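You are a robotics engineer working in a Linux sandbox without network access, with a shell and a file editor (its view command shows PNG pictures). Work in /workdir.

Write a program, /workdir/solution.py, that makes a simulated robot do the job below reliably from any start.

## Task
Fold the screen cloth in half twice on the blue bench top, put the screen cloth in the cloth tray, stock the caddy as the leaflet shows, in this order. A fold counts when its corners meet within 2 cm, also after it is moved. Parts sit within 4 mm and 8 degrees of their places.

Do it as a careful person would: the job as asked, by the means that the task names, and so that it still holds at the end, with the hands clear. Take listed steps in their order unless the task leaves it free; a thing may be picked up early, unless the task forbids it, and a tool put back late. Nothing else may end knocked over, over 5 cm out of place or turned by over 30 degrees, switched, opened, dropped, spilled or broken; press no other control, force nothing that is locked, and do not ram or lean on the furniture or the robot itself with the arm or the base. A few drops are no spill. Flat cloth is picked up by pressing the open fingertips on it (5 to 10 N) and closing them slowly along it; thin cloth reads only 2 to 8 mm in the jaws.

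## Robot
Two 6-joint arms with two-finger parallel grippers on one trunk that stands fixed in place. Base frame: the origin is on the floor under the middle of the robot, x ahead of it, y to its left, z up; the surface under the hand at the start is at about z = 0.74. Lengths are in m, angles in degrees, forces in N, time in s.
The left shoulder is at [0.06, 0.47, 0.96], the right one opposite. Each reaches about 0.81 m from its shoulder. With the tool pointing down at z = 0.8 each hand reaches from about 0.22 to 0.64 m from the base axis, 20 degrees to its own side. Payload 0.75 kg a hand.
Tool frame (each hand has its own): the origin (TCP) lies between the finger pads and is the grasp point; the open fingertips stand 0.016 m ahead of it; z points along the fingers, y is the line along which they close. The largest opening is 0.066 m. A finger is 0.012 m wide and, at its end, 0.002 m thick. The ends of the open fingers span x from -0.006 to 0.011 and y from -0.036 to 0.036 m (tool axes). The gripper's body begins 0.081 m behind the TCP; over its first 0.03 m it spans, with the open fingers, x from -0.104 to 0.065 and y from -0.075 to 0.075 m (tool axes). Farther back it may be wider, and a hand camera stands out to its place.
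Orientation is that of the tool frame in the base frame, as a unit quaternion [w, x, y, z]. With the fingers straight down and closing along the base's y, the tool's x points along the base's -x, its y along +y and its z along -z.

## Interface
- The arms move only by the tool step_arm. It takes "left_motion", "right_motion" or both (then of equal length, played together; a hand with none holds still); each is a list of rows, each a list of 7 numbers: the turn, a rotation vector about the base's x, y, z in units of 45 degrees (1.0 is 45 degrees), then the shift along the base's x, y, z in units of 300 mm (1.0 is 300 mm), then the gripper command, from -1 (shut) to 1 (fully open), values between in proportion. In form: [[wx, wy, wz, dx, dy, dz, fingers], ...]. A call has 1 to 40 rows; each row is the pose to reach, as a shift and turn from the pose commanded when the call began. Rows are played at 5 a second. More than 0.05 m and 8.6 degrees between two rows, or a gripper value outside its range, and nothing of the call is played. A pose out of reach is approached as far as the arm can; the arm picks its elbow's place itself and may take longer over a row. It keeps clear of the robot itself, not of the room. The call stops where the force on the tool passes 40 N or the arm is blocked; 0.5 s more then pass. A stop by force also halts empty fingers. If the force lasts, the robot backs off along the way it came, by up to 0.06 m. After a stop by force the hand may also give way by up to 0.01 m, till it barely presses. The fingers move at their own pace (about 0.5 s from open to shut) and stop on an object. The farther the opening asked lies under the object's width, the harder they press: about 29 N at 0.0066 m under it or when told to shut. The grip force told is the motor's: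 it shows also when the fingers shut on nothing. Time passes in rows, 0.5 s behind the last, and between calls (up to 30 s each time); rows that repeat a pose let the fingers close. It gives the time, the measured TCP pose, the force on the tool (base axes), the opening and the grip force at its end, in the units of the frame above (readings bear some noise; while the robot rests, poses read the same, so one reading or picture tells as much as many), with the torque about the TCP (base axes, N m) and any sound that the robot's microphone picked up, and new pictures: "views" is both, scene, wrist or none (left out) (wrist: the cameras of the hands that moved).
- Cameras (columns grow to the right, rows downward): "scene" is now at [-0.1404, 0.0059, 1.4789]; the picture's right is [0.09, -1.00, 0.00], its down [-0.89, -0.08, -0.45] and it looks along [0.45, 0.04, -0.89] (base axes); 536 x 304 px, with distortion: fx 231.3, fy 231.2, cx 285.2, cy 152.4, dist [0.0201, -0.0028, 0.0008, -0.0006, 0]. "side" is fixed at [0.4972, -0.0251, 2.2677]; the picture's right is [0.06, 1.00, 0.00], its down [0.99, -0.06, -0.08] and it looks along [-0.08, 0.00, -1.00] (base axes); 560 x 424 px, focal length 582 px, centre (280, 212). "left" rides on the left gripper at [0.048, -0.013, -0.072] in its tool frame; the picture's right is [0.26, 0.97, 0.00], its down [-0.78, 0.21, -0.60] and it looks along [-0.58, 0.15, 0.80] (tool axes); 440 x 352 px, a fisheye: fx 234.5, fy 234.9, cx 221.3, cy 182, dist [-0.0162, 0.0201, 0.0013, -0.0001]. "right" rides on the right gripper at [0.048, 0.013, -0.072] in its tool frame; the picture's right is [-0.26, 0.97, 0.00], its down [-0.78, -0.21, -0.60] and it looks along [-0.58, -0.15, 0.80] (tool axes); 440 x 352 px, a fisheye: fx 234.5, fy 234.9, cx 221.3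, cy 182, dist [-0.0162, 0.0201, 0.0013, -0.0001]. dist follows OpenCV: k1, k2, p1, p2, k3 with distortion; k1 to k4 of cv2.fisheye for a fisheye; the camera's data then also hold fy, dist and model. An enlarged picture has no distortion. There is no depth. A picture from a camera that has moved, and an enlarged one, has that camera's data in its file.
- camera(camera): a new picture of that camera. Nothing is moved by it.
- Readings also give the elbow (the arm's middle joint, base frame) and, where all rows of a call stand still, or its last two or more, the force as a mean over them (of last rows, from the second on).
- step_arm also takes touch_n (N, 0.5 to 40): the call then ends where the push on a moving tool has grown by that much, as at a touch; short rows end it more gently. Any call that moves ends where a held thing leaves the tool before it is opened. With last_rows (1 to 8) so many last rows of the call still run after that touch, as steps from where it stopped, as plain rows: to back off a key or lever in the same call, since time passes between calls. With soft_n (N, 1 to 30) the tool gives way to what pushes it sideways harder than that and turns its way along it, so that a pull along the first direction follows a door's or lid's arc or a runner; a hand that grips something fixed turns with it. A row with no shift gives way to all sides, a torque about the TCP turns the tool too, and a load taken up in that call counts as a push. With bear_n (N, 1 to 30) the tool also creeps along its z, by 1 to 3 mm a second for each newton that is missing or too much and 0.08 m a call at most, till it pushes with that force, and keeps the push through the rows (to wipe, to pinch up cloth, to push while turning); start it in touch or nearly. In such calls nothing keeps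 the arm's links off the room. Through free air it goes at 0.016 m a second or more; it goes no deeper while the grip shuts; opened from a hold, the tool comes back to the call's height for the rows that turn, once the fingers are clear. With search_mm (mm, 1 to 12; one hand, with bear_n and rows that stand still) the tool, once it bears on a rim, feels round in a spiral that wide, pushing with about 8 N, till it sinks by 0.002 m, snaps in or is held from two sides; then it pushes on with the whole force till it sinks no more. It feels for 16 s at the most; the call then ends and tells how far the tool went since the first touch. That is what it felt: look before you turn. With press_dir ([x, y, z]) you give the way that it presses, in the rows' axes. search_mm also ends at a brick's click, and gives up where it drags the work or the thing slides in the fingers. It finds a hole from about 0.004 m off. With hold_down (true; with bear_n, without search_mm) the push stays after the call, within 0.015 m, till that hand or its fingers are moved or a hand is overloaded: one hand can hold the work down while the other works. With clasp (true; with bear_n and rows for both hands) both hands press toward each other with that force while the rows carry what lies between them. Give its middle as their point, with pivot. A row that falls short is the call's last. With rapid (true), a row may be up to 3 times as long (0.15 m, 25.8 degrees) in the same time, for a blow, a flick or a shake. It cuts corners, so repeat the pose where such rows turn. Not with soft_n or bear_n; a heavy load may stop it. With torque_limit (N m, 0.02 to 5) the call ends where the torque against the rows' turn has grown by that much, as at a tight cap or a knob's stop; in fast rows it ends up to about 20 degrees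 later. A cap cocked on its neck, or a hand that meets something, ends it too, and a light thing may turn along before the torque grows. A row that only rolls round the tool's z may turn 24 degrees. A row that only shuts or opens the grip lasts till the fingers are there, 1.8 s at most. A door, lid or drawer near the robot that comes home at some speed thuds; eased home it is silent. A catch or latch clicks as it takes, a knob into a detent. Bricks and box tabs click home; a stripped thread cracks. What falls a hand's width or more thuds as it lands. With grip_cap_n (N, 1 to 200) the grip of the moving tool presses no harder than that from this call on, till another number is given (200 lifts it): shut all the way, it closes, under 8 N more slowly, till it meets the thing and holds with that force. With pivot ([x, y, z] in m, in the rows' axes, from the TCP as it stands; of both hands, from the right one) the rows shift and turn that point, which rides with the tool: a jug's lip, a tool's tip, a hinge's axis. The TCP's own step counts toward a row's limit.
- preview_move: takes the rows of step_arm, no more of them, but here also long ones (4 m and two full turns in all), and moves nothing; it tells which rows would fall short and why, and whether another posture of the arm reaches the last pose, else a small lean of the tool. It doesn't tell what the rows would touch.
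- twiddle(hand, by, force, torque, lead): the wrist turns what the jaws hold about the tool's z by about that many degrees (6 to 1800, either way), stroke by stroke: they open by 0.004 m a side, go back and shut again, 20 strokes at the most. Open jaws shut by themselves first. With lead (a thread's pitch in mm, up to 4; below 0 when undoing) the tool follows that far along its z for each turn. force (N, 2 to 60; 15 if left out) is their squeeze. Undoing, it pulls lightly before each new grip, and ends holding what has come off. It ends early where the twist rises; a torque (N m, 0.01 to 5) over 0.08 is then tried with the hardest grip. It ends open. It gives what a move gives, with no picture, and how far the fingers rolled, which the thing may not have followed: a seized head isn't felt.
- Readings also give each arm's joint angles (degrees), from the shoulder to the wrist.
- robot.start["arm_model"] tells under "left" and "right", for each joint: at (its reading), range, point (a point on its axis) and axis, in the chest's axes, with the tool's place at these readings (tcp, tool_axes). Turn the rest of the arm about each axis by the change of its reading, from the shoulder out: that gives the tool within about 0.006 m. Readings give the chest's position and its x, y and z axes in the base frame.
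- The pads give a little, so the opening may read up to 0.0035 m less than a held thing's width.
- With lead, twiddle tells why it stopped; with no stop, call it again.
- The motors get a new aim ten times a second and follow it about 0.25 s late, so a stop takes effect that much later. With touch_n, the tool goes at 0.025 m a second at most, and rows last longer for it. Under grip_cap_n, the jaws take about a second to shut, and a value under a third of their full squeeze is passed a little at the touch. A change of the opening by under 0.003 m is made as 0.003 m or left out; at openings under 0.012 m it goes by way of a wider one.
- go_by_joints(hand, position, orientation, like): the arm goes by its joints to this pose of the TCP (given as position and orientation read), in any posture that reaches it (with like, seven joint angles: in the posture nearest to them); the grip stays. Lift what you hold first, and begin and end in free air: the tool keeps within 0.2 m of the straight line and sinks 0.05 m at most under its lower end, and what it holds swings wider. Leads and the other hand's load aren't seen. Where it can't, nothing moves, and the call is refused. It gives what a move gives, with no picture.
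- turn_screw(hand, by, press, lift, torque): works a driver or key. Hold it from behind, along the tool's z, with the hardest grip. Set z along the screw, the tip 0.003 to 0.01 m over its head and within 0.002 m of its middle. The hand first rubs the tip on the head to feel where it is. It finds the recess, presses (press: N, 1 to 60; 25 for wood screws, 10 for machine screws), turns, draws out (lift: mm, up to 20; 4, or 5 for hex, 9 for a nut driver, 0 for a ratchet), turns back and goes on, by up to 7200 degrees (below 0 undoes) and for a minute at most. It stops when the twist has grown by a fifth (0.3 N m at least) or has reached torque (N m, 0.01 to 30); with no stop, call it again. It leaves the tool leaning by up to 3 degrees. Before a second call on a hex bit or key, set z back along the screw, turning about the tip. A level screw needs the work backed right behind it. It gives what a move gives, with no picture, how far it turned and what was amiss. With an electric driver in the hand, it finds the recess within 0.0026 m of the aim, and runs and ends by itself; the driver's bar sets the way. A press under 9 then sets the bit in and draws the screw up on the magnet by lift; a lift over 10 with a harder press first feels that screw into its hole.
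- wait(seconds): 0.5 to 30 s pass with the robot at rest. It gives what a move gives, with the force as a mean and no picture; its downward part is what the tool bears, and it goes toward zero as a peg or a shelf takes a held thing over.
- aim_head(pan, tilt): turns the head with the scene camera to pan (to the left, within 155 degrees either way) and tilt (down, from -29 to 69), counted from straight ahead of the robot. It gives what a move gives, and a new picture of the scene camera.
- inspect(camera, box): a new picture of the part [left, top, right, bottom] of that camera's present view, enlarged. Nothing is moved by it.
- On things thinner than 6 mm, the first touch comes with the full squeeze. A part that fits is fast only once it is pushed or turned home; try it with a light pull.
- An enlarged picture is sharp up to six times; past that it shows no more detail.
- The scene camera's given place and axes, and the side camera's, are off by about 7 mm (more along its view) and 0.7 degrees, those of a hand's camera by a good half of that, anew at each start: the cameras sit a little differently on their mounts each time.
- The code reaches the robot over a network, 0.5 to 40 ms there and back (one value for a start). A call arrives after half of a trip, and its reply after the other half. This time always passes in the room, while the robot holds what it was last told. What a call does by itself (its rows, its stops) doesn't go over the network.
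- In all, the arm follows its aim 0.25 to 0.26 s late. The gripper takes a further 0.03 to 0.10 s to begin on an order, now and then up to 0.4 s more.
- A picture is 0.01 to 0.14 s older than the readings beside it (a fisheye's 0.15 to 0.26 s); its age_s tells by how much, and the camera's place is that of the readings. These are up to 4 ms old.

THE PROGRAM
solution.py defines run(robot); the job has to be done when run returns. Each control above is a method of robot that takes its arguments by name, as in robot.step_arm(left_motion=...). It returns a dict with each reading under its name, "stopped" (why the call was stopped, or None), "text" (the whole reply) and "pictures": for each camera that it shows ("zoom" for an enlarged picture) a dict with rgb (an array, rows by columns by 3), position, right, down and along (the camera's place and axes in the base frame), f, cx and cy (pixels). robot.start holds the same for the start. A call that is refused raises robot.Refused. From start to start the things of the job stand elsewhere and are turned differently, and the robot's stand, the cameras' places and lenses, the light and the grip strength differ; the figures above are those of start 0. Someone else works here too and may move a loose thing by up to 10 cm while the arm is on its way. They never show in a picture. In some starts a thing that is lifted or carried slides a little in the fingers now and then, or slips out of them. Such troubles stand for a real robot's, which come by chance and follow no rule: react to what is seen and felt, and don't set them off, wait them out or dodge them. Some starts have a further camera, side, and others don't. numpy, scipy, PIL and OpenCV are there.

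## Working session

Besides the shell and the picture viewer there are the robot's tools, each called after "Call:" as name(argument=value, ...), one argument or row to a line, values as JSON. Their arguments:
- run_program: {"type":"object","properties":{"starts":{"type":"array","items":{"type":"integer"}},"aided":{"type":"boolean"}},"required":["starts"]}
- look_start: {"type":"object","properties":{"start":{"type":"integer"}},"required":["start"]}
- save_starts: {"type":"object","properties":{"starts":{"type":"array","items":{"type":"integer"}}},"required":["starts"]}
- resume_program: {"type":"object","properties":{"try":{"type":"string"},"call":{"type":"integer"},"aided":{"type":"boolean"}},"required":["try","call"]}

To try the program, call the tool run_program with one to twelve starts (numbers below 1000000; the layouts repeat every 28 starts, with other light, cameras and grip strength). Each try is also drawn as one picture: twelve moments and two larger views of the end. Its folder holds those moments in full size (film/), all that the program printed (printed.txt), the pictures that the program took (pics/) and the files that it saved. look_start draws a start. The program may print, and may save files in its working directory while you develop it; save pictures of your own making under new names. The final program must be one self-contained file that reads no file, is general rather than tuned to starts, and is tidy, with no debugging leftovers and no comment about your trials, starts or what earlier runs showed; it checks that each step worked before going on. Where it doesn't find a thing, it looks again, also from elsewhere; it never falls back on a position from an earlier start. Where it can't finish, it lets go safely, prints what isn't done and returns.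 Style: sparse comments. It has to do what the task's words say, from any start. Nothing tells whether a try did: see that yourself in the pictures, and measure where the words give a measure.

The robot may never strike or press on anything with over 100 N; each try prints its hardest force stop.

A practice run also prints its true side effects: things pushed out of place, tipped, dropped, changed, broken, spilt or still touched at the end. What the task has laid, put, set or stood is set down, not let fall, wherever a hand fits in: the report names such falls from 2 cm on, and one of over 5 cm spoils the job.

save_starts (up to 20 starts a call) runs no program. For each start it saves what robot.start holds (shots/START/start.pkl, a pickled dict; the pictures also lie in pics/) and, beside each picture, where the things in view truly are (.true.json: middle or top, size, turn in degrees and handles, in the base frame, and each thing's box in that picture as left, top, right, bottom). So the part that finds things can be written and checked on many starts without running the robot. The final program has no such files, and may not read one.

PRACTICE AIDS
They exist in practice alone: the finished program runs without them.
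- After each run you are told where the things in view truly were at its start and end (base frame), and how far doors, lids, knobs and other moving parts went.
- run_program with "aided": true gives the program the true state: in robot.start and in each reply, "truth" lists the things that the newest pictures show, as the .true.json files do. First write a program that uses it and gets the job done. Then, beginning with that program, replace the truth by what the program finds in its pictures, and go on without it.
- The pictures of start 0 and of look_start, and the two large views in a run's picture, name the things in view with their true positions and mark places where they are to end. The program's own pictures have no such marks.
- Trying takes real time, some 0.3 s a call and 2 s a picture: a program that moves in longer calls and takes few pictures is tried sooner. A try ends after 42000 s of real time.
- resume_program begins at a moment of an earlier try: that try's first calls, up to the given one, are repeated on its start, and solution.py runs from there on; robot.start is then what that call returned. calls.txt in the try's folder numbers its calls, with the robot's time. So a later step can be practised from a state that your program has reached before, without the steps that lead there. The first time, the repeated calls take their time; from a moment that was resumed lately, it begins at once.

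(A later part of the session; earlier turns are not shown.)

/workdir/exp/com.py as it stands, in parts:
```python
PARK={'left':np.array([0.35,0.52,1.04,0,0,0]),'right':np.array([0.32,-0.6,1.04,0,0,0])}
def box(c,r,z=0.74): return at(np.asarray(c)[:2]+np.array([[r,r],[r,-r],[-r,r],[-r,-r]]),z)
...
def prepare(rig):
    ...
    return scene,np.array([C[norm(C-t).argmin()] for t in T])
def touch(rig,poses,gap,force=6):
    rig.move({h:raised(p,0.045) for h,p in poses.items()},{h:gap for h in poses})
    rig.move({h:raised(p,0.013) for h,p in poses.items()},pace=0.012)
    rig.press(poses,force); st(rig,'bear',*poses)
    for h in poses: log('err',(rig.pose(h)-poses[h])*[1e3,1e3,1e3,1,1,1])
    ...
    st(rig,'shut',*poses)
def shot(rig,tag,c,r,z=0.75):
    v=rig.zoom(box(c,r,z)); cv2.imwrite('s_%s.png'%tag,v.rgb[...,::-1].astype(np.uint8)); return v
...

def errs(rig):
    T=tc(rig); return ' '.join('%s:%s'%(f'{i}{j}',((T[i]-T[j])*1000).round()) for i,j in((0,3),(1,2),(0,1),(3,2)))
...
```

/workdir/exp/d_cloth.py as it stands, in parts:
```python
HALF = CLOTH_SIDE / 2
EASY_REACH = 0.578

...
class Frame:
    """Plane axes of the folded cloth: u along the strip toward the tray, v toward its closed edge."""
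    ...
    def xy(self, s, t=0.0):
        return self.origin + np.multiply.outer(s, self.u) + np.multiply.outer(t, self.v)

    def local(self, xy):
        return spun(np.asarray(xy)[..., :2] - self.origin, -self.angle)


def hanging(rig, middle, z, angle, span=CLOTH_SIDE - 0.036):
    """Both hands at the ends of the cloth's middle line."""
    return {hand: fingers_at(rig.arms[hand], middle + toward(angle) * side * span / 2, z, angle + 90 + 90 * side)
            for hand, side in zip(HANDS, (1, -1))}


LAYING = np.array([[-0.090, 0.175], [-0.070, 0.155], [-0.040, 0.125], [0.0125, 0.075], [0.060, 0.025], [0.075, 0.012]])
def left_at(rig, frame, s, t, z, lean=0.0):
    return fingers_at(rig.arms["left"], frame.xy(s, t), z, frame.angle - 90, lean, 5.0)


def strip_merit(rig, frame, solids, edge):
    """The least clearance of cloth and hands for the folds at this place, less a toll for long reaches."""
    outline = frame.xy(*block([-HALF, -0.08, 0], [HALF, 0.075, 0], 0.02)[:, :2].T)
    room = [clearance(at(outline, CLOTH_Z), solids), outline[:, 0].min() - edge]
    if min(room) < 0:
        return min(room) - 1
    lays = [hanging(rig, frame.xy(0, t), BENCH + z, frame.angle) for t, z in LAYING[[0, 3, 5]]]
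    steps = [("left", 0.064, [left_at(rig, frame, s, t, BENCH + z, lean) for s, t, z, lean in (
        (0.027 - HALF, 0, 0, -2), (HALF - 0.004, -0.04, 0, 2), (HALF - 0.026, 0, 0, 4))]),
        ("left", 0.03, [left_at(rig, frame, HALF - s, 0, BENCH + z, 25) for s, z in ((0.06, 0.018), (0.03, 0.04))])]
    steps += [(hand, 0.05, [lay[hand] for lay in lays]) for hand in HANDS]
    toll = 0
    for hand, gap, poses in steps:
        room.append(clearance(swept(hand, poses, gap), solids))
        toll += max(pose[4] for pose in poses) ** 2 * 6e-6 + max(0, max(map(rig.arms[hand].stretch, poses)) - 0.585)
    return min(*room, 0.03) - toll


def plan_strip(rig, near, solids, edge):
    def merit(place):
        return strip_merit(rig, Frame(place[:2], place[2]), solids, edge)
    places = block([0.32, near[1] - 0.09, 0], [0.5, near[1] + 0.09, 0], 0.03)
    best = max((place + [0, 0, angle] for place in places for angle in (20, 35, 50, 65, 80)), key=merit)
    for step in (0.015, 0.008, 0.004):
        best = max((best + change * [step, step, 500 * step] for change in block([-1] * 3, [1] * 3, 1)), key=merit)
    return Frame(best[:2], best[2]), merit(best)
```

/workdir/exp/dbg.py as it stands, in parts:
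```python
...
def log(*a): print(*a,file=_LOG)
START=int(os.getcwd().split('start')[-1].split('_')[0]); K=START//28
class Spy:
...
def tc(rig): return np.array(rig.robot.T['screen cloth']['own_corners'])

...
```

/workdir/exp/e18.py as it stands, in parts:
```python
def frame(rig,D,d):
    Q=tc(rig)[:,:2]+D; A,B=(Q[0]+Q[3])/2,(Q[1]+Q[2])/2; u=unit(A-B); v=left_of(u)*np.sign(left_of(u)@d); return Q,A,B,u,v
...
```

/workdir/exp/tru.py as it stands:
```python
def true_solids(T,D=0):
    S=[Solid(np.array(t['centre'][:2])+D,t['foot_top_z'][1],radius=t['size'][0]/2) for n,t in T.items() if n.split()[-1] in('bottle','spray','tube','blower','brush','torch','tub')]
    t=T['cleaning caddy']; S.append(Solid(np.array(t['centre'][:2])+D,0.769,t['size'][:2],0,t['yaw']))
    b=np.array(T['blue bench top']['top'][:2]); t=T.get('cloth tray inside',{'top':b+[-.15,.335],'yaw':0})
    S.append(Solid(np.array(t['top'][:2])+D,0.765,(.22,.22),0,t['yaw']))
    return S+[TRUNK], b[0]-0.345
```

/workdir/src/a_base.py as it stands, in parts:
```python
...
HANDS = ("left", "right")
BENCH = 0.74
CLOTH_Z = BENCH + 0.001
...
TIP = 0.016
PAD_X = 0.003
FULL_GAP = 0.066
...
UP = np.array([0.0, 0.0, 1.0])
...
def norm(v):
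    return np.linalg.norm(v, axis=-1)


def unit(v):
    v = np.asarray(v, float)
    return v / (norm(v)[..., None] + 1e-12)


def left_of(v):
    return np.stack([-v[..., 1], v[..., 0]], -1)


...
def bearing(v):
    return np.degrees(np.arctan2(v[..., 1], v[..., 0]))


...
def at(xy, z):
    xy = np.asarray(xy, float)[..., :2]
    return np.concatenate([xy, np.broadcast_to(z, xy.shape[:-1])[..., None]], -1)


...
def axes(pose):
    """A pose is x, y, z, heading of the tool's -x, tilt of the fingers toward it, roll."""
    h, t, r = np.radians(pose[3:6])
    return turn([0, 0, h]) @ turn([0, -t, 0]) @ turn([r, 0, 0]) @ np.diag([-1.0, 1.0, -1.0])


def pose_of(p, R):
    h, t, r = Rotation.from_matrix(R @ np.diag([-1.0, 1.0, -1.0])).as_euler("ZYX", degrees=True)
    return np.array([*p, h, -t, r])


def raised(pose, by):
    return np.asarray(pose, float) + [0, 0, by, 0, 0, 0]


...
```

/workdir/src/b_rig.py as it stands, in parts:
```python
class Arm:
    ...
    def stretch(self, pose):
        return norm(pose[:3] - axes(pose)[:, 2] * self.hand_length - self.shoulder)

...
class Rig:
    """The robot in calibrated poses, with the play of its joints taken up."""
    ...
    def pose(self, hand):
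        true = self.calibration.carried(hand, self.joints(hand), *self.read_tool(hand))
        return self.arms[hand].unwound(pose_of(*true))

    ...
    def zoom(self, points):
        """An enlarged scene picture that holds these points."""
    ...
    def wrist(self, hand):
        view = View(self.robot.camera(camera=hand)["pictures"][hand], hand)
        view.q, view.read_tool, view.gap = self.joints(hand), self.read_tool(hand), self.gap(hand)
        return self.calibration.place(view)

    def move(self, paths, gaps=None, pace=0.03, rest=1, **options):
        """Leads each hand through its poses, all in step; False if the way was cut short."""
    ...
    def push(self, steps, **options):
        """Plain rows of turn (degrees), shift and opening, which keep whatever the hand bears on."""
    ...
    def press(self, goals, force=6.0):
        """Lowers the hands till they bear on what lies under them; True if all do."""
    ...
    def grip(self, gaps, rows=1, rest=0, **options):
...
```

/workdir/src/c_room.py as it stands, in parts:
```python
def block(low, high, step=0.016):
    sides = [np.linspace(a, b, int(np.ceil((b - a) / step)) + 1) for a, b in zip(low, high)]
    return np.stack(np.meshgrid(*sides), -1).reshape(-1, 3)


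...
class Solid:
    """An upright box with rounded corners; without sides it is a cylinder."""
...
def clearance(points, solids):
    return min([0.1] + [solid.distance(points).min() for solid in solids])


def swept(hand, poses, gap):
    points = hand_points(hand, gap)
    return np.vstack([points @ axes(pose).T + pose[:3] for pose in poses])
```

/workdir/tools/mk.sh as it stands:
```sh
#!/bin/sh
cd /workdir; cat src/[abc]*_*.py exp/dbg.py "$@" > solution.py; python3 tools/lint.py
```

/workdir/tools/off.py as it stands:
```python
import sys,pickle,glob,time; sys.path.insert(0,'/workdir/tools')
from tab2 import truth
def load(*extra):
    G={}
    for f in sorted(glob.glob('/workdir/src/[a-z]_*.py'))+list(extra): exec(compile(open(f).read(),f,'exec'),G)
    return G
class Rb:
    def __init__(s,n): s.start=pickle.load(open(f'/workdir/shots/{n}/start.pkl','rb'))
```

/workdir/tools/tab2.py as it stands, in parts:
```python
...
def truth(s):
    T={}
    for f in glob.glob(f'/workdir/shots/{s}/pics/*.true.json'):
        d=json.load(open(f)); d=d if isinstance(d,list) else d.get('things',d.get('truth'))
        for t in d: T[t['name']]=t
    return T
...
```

```bash
cd /workdir; python - <<'E'
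s=open('exp/d_cloth.py').read()
s=s.replace('room = [clearance(at(outline, CLOTH_Z), solids), outline[:, 0].min() - edge]\n    if min(room) < 0:','room = [clearance(at(outline, CLOTH_Z), solids) + 0.005, outline[:, 0].min() - edge + 0.02]\n    if min(room) < 0.005:')
s=s.replace('** 2 * 6e-6','** 2 * 2e-5')
open('exp/d_cloth.py','w').write(s)
E
cat > /tmp/t1.py <<'E'
import sys; sys.path.insert(0,'/workdir/tools')
from off import *
globals().update(load('/workdir/exp/d_cloth.py','/workdir/exp/tru.py')); np.set_printoptions(precision=3,suppress=True)
for n in range(28):
    T=truth(n); rig=Rig(Rb(n)); S,edge=true_solids(T); C=np.array(T['screen cloth']['own_corners'])[:,:2]; t=time.time()
    f,m=plan_strip(rig,C.mean(0),S,edge)
    Lm,Rm=(C[0]+C[3])/2,(C[1]+C[2])/2; e=unit(Lm-Rm); arm=rig.arms['right']; o=[]
    for inset in(.018,.028,.04):
        r=[]
        for flip in(0,180):
            for dev in(0,-12,12):
                for tilt in np.arange(0,45,2.5)*(-1 if flip else 1):
                    R=axes([0,0,0,bearing(e)+flip+dev,tilt,0]); p=pose_of(at(Rm+e*inset,CLOTH_Z+.005*abs(np.sin(np.radians(tilt))))-R@[PAD_X,0,TIP],R)
                    if arm.stretch(p)<.588: break
                r.append(clearance(swept('right',[p],.05),S)*1000)
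        o.append('%3.0f %3.0f|%3.0f t%2.0f'%(r[0],max(r[:3]),max(r[3:]),abs(tilt)))
    L=[hanging(rig,f.xy(0,t),BENCH+z,f.angle)['right'][4] for t,z in LAYING[[0,5]]]
    print(n,f.origin,'%.0f m %.3f'%(f.angle,m),'R %.0f %.0f'%tuple(L),'L %.0f'%(left_at(rig,f,-0.123,0,BENCH)[4]),' ; '.join(o))
E
python /tmp/t1.py
```

```text
0 [0.388 0.061] 70 m 0.009 R -0 -0 L 10  -3  -3|  6 t 0 ;  -4   6|  7 t 0 ;   1  11|  8 t 0
1 [0.384 0.064] 70 m 0.007 R -0 -0 L 7  41  45| 58 t 0 ;  46  50| 55 t 2 ;  53  57| 53 t 5
2 [0.362 0.029] 68 m -0.006 R -0 -0 L 15  12  19| 19 t 0 ;  22  28| 28 t 0 ;  33  40| 40 t 0
3 [0.362 0.029] 68 m -0.006 R -0 -0 L 15  66  66| 50 t 0 ;  72  72| 58 t 0 ;  80  80| 68 t 0
4 [0.406 0.147] 65 m 0.020 R 12 -0 L 5   1   8|  2 t12 ;   7  13|  4 t18 ;  15  18|  5 t20
5 [0.391 0.034] 74 m -0.020 R -0 -0 L 22 -10   1|  8 t 0 ; -10   3|  8 t 0 ;  -0   7| 16 t 0
6 [0.407 0.108] 70 m 0.013 R 7 -0 L 5 -12  -3|  2 t 8 ;  -7  -2|  6 t10 ;  -4   1|  8 t15
7 [0.358 0.025] 70 m -0.007 R -0 -0 L 18  62  67| 53 t 0 ;  69  74| 54 t 0 ;  79  81| 56 t 0
8 [0.392 0.099] 80 m 0.009 R 10 -0 L 5  -3  -3| -1 t10 ;  -3  -3| -1 t12 ;   4   4| -1 t18
9 [0.377 0.071] 72 m 0.003 R -0 -0 L 5  61  62| 66 t 0 ;  66  66| 73 t 0 ;  72  72| 71 t 2
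10 [0.407 0.104] 68 m 0.020 R 5 -0 L 5  21  24| 12 t10 ;  23  30| 15 t12 ;  31  37| 17 t18
11 [0.418 0.201] 65 m 0.009 R 25 15 L 5  20  20| 22 t22 ;  24  24| 27 t28 ;  23  27| 30 t30
12 [0.399 0.145] 60 m 0.007 R 7 2 L 5  25  28| 33 t 0 ;  28  28| 41 t 0 ;  23  26| 47 t 2
13 [0.407 0.151] 61 m 0.015 R 10 3 L 5  23  31| 32 t42 ;  19  27| 34 t42 ;  11  23| 33 t42
14 [0.399 0.142] 60 m 0.010 R 7 -0 L 5  -9  -5|  3 t 5 ; -10  -3| -2 t 8 ; -10  -3| -1 t12
15 [0.377 0.069] 72 m 0.003 R -0 -0 L 7  46  52| 47 t 0 ;  52  60| 49 t 0 ;  56  65| 53 t 0
16 [0.35  0.085] 84 m 0.002 R 2 -0 L 5  -3  -3|  4 t 0 ;  -3   4|  6 t 0 ;   0  12| 10 t 0
17 [0.391 0.049] 72 m 0.013 R -0 -0 L 15  38  38| 33 t 0 ;  45  45| 36 t 0 ;  51  51| 45 t 0
18 [0.399 0.108] 66 m 0.015 R 5 -0 L 5   3  10| 14 t20 ;   3  15| 11 t25 ;   7  15|  8 t30
19 [0.407 0.105] 68 m 0.015 R 7 -0 L 5  31  38| 35 t 0 ;  33  41| 32 t 2 ;  38  42| 30 t 8
20 [0.388 0.067] 68 m 0.007 R -0 -0 L 7  19  26| 21 t 0 ;  27  32| 29 t 0 ;  38  41| 38 t 0
21 [0.406 0.189] 67 m 0.009 R 22 10 L 5 -12  -7| -9 t42 ; -11  -4| -9 t42 ; -11  -8| -7 t42
22 [0.358 0.03 ] 68 m -0.006 R -0 -0 L 15   2  14| 12 t 0 ;   7  17| 14 t 0 ;  16  22| 26 t 0
23 [0.395 0.111] 67 m 0.014 R 5 -0 L 5  11  23| 22 t 8 ;  16  25| 22 t12 ;  16  29| 25 t18
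24 [0.399 0.109] 65 m 0.014 R 2 -0 L 5  18  18|  4 t 2 ;  24  24|  7 t 5 ;  27  27| 12 t10
25 [0.384 0.057] 72 m 0.008 R -0 -0 L 12   0   7|  7 t 0 ;   9  15| 15 t 0 ;  19  26| 26 t 0
26 [0.399 0.052] 74 m 0.005 R -0 -0 L 17  42  48| 53 t 0 ;  48  53| 46 t 5 ;  56  61| 40 t10
27 [0.387 0.052] 72 m 0.012 R -0 -0 L 15  63  63| 59 t 0 ;  70  70| 63 t 0 ;  78  78| 73 t 0
```

```bash
cd /workdir; python - <<'E'
s=open('exp/d_cloth.py').read()
s=s.replace('toll += max(pose[4] for pose in poses) ** 2 * 2e-5','toll += max(0, max(pose[4] for pose in poses) - 12) ** 2 * 3e-5')
s=s.replace('EASY_REACH = 0.578','EASY_REACH = 0.582').replace('- 0.585)','- EASY_REACH)')
s=s.replace('''    best = max((place + [0, 0, angle] for place in places for angle in (20, 35, 50, 65, 80)), key=merit)
    for step in (0.015, 0.008, 0.004):
        best = max((best + change * [step, step, 500 * step] for change in block([-1] * 3, [1] * 3, 1)), key=merit)
''','''    found = [max((place + [0, 0, angle] for place in places), key=merit) for angle in (30, 42, 54, 66, 78)]
    for step in (0.015, 0.008, 0.004):
        changes = block([-1] * 3, [1] * 3, 1) * [step, step, 400 * step]
        found = [max(place + changes, key=merit) for place in found]
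    best = max(found, key=merit)
''')
open('exp/d_cloth.py','w').write(s)
s=open('exp/tru.py').read()
s=s.replace("""    S=[Solid(np.array(t['centre'][:2])+D,t['foot_top_z'][1],radius=t['size'][0]/2) for n,t in T.items() if n.split()[-1] in('bottle','spray','tube','blower','brush','torch','tub')]""",
"""    P={'solvent bottle':[(75,19),(93,10),(106,5)],'screen spray':[(80,16),(93,11),(108,7)],'air blower':[(52,22),(66,17),(108,7)]}
    S=[Solid(np.array(t['centre'][:2])+D,0.74+z/1000,radius=r/1000) for n,t in T.items() if n.split()[-1] in('bottle','spray','tube','blower','brush','torch','tub') for z,r in P.get(n,[(t['size'][2]*1000,t['size'][0]*500)])]""")
open('exp/tru.py','w').write(s)
E
python /tmp/t1.py
```

```text
0 [0.392 0.061] 69 m 0.014 R -0 -0 L 7  12  12| 12 t 0 ;  11  12| 20 t 0 ;  16  23| 22 t 0
1 [0.395 0.061] 69 m 0.014 R -0 -0 L 7  41  45| 58 t 0 ;  46  50| 55 t 2 ;  53  57| 53 t 5
2 [0.365 0.026] 67 m 0.002 R -0 -0 L 15  12  19| 19 t 0 ;  22  28| 28 t 0 ;  33  40| 40 t 0
3 [0.365 0.026] 68 m 0.002 R -0 -0 L 15  67  67| 56 t 0 ;  72  72| 65 t 0 ;  80  80| 75 t 0
4 [0.41  0.147] 64 m 0.026 R 12 -0 L 5  10  15| 11 t12 ;  14  19| 10 t18 ;  20  22| 10 t20
5 [0.395 0.019] 72 m -0.005 R -0 -0 L 25  -1   4| 14 t 0 ;  -1  11| 15 t 0 ;   9  13| 25 t 0
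6 [0.414 0.108] 69 m 0.016 R 7 -0 L 5  -7  -3| 11 t 8 ;  -6  -0| 14 t10 ;   2   5| 14 t15
7 [0.365 0.026] 67 m 0.002 R -0 -0 L 15  62  67| 53 t 0 ;  69  74| 54 t 0 ;  79  81| 56 t 0
8 [0.414 0.099] 76 m 0.014 R 12 -0 L 5  -3   2|  9 t10 ;   5   5| 12 t12 ;   6   6| 11 t18
9 [0.403 0.064] 72 m 0.008 R -0 -0 L 10  61  62| 66 t 0 ;  66  66| 73 t 0 ;  72  72| 71 t 2
10 [0.413 0.104] 67 m 0.021 R 5 -0 L 5  25  28| 18 t10 ;  28  34| 20 t12 ;  34  41| 19 t18
11 [0.421 0.201] 65 m 0.017 R 25 15 L 5  20  20| 22 t22 ;  24  24| 27 t28 ;  23  27| 30 t30
12 [0.41  0.155] 58 m 0.016 R 10 5 L 5  25  28| 33 t 0 ;  28  28| 41 t 0 ;  23  26| 47 t 2
13 [0.425 0.151] 69 m 0.024 R 17 2 L 5  23  31| 38 t42 ;  19  27| 38 t42 ;  11  23| 33 t42
14 [0.41  0.153] 60 m 0.017 R 10 5 L 5   6   6|  9 t 5 ;   5   7| 13 t 8 ;   5  12| 14 t12
15 [0.387 0.061] 67 m 0.009 R -0 -0 L 5  47  52| 49 t 0 ;  56  62| 53 t 0 ;  64  69| 59 t 0
16 [0.403 0.104] 66 m 0.020 R 2 -0 L 5  10  10|  9 t 0 ;  12  12| 19 t 0 ;  15  21| 24 t 0
17 [0.395 0.049] 70 m 0.021 R -0 -0 L 12  38  38| 33 t 0 ;  45  45| 36 t 0 ;  51  51| 45 t 0
18 [0.418 0.108] 69 m 0.017 R 7 -0 L 5   3  10| 14 t20 ;   3  15| 11 t25 ;   7  15|  8 t30
19 [0.417 0.101] 69 m 0.021 R 7 -0 L 5  31  38| 35 t 0 ;  33  41| 32 t 2 ;  38  42| 30 t 8
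20 [0.391 0.064] 67 m 0.013 R -0 -0 L 5  19  27| 34 t 0 ;  28  33| 43 t 0 ;  38  42| 47 t 0
21 [0.421 0.193] 63 m 0.023 R 22 12 L 5 -11  -7|  0 t42 ; -11  -3| -0 t42 ; -11  -8| -5 t42
22 [0.365 0.026] 67 m 0.002 R -0 -0 L 15   6  15| 20 t 0 ;   9  18| 23 t 0 ;  17  23| 35 t 0
23 [0.407 0.107] 66 m 0.017 R 5 -0 L 5  11  23| 22 t 8 ;  16  25| 22 t12 ;  16  29| 25 t18
24 [0.399 0.105] 64 m 0.016 R -0 -0 L 5  18  18|  8 t 2 ;  24  24| 14 t 5 ;  27  27| 19 t10
25 [0.399 0.057] 70 m 0.015 R -0 -0 L 10   0   7|  7 t 0 ;   9  15| 15 t 0 ;  19  26| 26 t 0
26 [0.403 0.052] 72 m 0.014 R -0 -0 L 15  42  48| 53 t 0 ;  48  53| 46 t 5 ;  56  61| 40 t10
27 [0.395 0.052] 70 m 0.019 R -0 -0 L 12  63  63| 59 t 0 ;  70  70| 63 t 0 ;  78  78| 73 t 0
```

```bash
cd /workdir
python - <<'E'
s=open('exp/d_cloth.py').read()
s=s.replace('''    steps = [("left", 0.064, [left_at(rig, frame, s, t, BENCH + z, lean) for s, t, z, lean in (
        (0.027 - HALF, 0, 0, -2), (HALF - 0.004, -0.04, 0, 2), (HALF - 0.026, 0, 0, 4))]),''','''    steps = [("left", 0.064, [left_at(rig, frame, s, t, BENCH, lean) for s, t, lean in (
        (0.027 - HALF, 0, -2), (HALF - 0.016, -0.04, 2), (HALF - 0.026, 0, 4))]),''')
s+='''def touch_down(rig, poses, gap, force):
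    rig.move({hand: raised(pose, 0.045) for hand, pose in poses.items()}, dict.fromkeys(poses, gap))
    rig.move({hand: raised(pose, 0.013) for hand, pose in poses.items()}, pace=0.012)
    return rig.press(poses, force)


def rake(rig, way, gap, to=0.0, lead=0.0, roll=0.0, rows=8, cap=20):
    """Closes the left hand so that its rear finger strokes along way while the other stays."""
    steps = []
    for part in np.r_[np.arange(1, rows + 1) / rows, 1, 1]:
        tip = at(-left_of(way), 0) * roll * part
        shift = at(way * ((gap - to) / 2 * part + lead * min(1, 3 * part)), 0) + np.cross(np.radians(tip), TIP * UP)
        steps.append([*tip, *shift, gap + (to - gap) * part])
    return rig.push({"left": steps}, grip_cap_n=cap)


def first_fold(rig, corners, frame):
    left, right = (corners[0] + corners[3]) / 2, (corners[1] + corners[2]) / 2
    middle, angle, span = (left + right) / 2, bearing(left - right), norm(left - right) - 0.036

    def follow(stops, **options):
        poses = [hanging(rig, *stop, span) for stop in stops]
        return rig.move({hand: [pose[hand] for pose in poses] for hand in HANDS}, **options)

    follow([(middle, BENCH + 0.16, angle)], gaps=dict.fromkeys(HANDS, 0.05))
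    poses = hanging(rig, middle, CLOTH_Z, angle, span)
    touch_down(rig, poses, 0.05, 7)
    for rows in (6, 1, 1):
        if not rig.grip(dict.fromkeys(HANDS, 0.0), rows=rows, rest=2, grip_cap_n=20)["stopped"]:
            break
        rig.press(poses, 7)
    follow([(middle, BENCH + z, angle) for z in (0.04, 0.1, 0.175)], pace=0.015)
    gaps = [rig.gap(hand) for hand in HANDS]
    over = frame.xy(0, LAYING[0, 0])
    follow([(middle + (over - middle) * k, BENCH + 0.175, angle + (frame.angle - angle) * k)
            for k in np.linspace(0.2, 1, 5)], pace=0.02, rest=4)
    follow([(frame.xy(0, t), BENCH + z, frame.angle) for t, z in LAYING[1:]], pace=0.012)
    rig.grip(dict.fromkeys(HANDS, 0.05), rows=3, grip_cap_n=200)
    follow([(frame.xy(0, LAYING[-1, 0]), BENCH + z, frame.angle) for z in (0.06, 0.16)])
    return gaps


def draw_top(rig, frame, s, t, by, gap=0.05, force=5):
    """Draws the top layer along u with one finger, while the other stands on the bench beyond s."""
    touch_down(rig, {"left": left_at(rig, frame, s + 0.016 - gap / 2, t, CLOTH_Z + 0.002, 2.5)}, gap, force)
    rake(rig, frame.u, gap, gap - by, 0.003, 0.5, 4, 200)
    rig.move({"left": raised(rig.pose("left"), 0.04)}, pace=0.012)


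def take_end(rig, frame, s, t, side, roll=2, ramp=2, lead=0.010, force=4, off=0.005, gap=0.064):
    """Gathers all layers at the end s; side is 1 at the end toward u and -1 at the other."""
    pose = left_at(rig, frame, s + side * (off - gap / 2), t, CLOTH_Z + 0.001, side * roll)
    rig.move({"left": raised(pose, 0.08)}, {"left": gap})
    touch_down(rig, {"left": pose}, gap, force)
    if not rake(rig, -side * frame.u, gap, 0.0, lead, ramp):
        rig.grip({"left": 0.0}, rest=2)
    rig.push({"left": [[0, 0, 0, 0, 0, z, 0] for z in (0.004, 0.008, 0.012, 0.012)]})
    return frame.local(rig.pose("left")[:3] + axes(rig.pose("left")) @ [PAD_X, 0, TIP])


def turn_over(rig, frame, held, goal, lean=25, peak=0.105, low=0.018):
    (s0, t0), (s1, t1) = held, goal

    def at_(s, z, share):
        return left_at(rig, frame, s, np.interp(s, [s0, s1 - 0.05], [t0, t1]), BENCH + z, lean * share)
    rig.move({"left": [at_(s0 + 0.01, 0.035, 0), at_(s0 + 0.045, 0.075, 0.2), at_((s0 + s1) / 2, peak, 0.5)]}, pace=0.015)
    gap = rig.gap("left")
    rig.move({"left": [at_(s1 - 0.05, 0.075, 0.8), at_(s1 - 0.015, low + 0.017, 1), at_(s1, low, 1)]}, pace=0.012)
    rig.move({"left": at_(s1 + 0.006, low + 0.008, 1)}, {"left": 0.03}, pace=0.003, grip_cap_n=200)
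    rig.move({"left": [at_(s1 + 0.03, 0.04, 1), at_(s1 + 0.06, 0.09, 1)]}, pace=0.008)
    return gap


def carry_over(rig, frame, held, goal, height=0.075):
    """Draws the packet from held, in frame, to the origin of the frame goal."""
    start, floor = frame.xy(*held), BENCH + 0.005
    stops = [(start + frame.u * 0.01, BENCH + 0.04, 0), (start + (goal.origin - start) * 0.2, BENCH + height, 0.4),
             (goal.xy(-0.1), BENCH + height, 1), (goal.xy(-0.03), floor + 0.04, 1), (goal.origin, floor + 0.016, 1)]
    rig.move({"left": [left_at(rig, Frame(xy, frame.angle + (goal.angle - frame.angle) * k), 0, 0, z)
                       for xy, z, k in stops]}, pace=0.012)
    gap = rig.gap("left")
    rig.grip({"left": 0.03}, rows=4, rest=2, grip_cap_n=200)
    rig.move({"left": raised(rig.pose("left"), 0.1)}, pace=0.015)
    return gap


'''
open('exp/d_cloth.py','w').write(s)
s=open('exp/com.py').read()
keep=s[:s.index('def touch(')]+s[s.index('def shot('):s.index('def errs(')]
open('exp/com0.py','w').write(keep+'''
KEEP={}
def state(rig,f,tag,D):
    t=rig.robot.T['screen cloth']; Q=np.array(t['own_corners']); L=np.c_[f.local(Q[:,:2]+D),Q[:,2]-0.741]*1000; R=(L-L[0]*[1,1,0])
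    m=1000*norm(Q[:,None]-Q).max(); log('R',dict(tag=tag,L=L.round().astype(int).tolist(),top=t['top_z'],open=t['lies_open']))
    return L/1000, ' '.join('(%.0f %.0f %.0f)'%tuple(r) for r in R[[3,2,1]])+' max %.0f top %.0f'%(m,t['top_z']*1000-740)
def keep(rig,tag,v,**k):
    cv2.imwrite('s_%s.png'%tag,v.rgb[...,::-1].astype(np.uint8)); d=dict(v.__dict__); d['rgb']=v.rgb.astype(np.uint8)
    KEEP[tag]=dict(view=d,truth=dict(rig.robot.T),**k); pickle.dump(KEEP,open('keep.pkl','wb'))
def aside(rig):
    p=rig.pose('left'); rig.move({'left':[np.r_[p[:2],max(p[2],0.88),p[3:]],np.r_[PARK['left'][:3],p[3]*0.5,0,0]]},pace=0.04)
''')
E
cat > exp/e19.py <<'E'
def run(robot):
    rig=Rig(Spy(robot)); rng=np.random.default_rng(START); ch=lambda *a:a[rng.integers(len(a))]
    scene,C=prepare(rig); D=(C-tc(rig)[:,:2]).mean(0); S,edge=true_solids(rig.robot.T,D); keep(rig,'a',scene,D=D)
    keep(rig,'tray',rig.zoom(box(S[-2].centre,0.15))); keep(rig,'parts',rig.zoom(box((0.43,-0.3),0.25)))
    f,m=plan_strip(rig,C.mean(0),S,edge); g=first_fold(rig,C,f)
    rig.move({h:[rig.pose(h)+[0,0.1*s,0.05,0,0,0],PARK[h]] for h,s in zip(HANDS,(1,-1))},pace=0.04)
    def look(tag,r=0.17,s=0):
        keep(rig,tag,rig.zoom(box(f.xy(s),r)),D=D,f=(f.origin,f.angle)); return state(rig,f,tag,D)
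    def near(tag,s,t):
        rig.move({'left':[left_at(rig,f,s,t,BENCH+0.12)]},{'left':FULL_GAP},rest=3); keep(rig,tag,rig.wrist('left'),D=D,f=(f.origin,f.angle))
    L,_=look('c'); o=lambda L:'c3-c0 %s c2-c1 %s'%(((L[3]-L[0])[:2]*1000).round(),((L[2]-L[1])[:2]*1000).round()); print('f1',g,o(L))
    for i in range(2):
        by=0.008-(L[3,0]-L[0,0])
        if by<0.004: break
        draw_top(rig,f,max(L[0,0],L[3,0]),L[0,1]+0.035,min(by+0.003,0.016)); aside(rig); L,_=look('k%d'%i); print('skew %.0f'%(by*1000),o(L))
    end=min(L[1,0],L[2,0]); inset=0.07; held=take_end(rig,f,end,L[[1,2],1].mean()+inset,-1); g0=rig.gap('left')
    tgt=(L[0]+L[3])/2; g=turn_over(rig,f,held,(tgt[0]-(held[0]-end)+0.002,tgt[1]+held[1]-L[[1,2],1].mean())); near('gw',0.13,-0.03); aside(rig)
    L,txt=look('g',0.11,0.075); print('f2',g0,g,txt)
    tray=S[-2]; held=take_end(rig,f,L[:,0].max(),L[:,1].mean()+0.07,1,roll=4,ramp=4,lead=ch(0.0,0.005),force=5,off=0.006); g0=rig.gap('left')
    goal=Frame(tray.centre+[0.005,0.08-(L[:,0].max()-held[0])],90); g=carry_over(rig,f,held,goal); f=Frame(tray.centre,90)
    near('jw',0.06,-0.03); rig.move({'left':PARK['left']+[0,0.15,0,0,0,0]}); L,txt=look('j',0.13); print('tray',g0,g,txt)
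E
tools/mk.sh exp/d_cloth.py exp/tru.py exp/com0.py exp/e19.py
```

```text
(no output)
```

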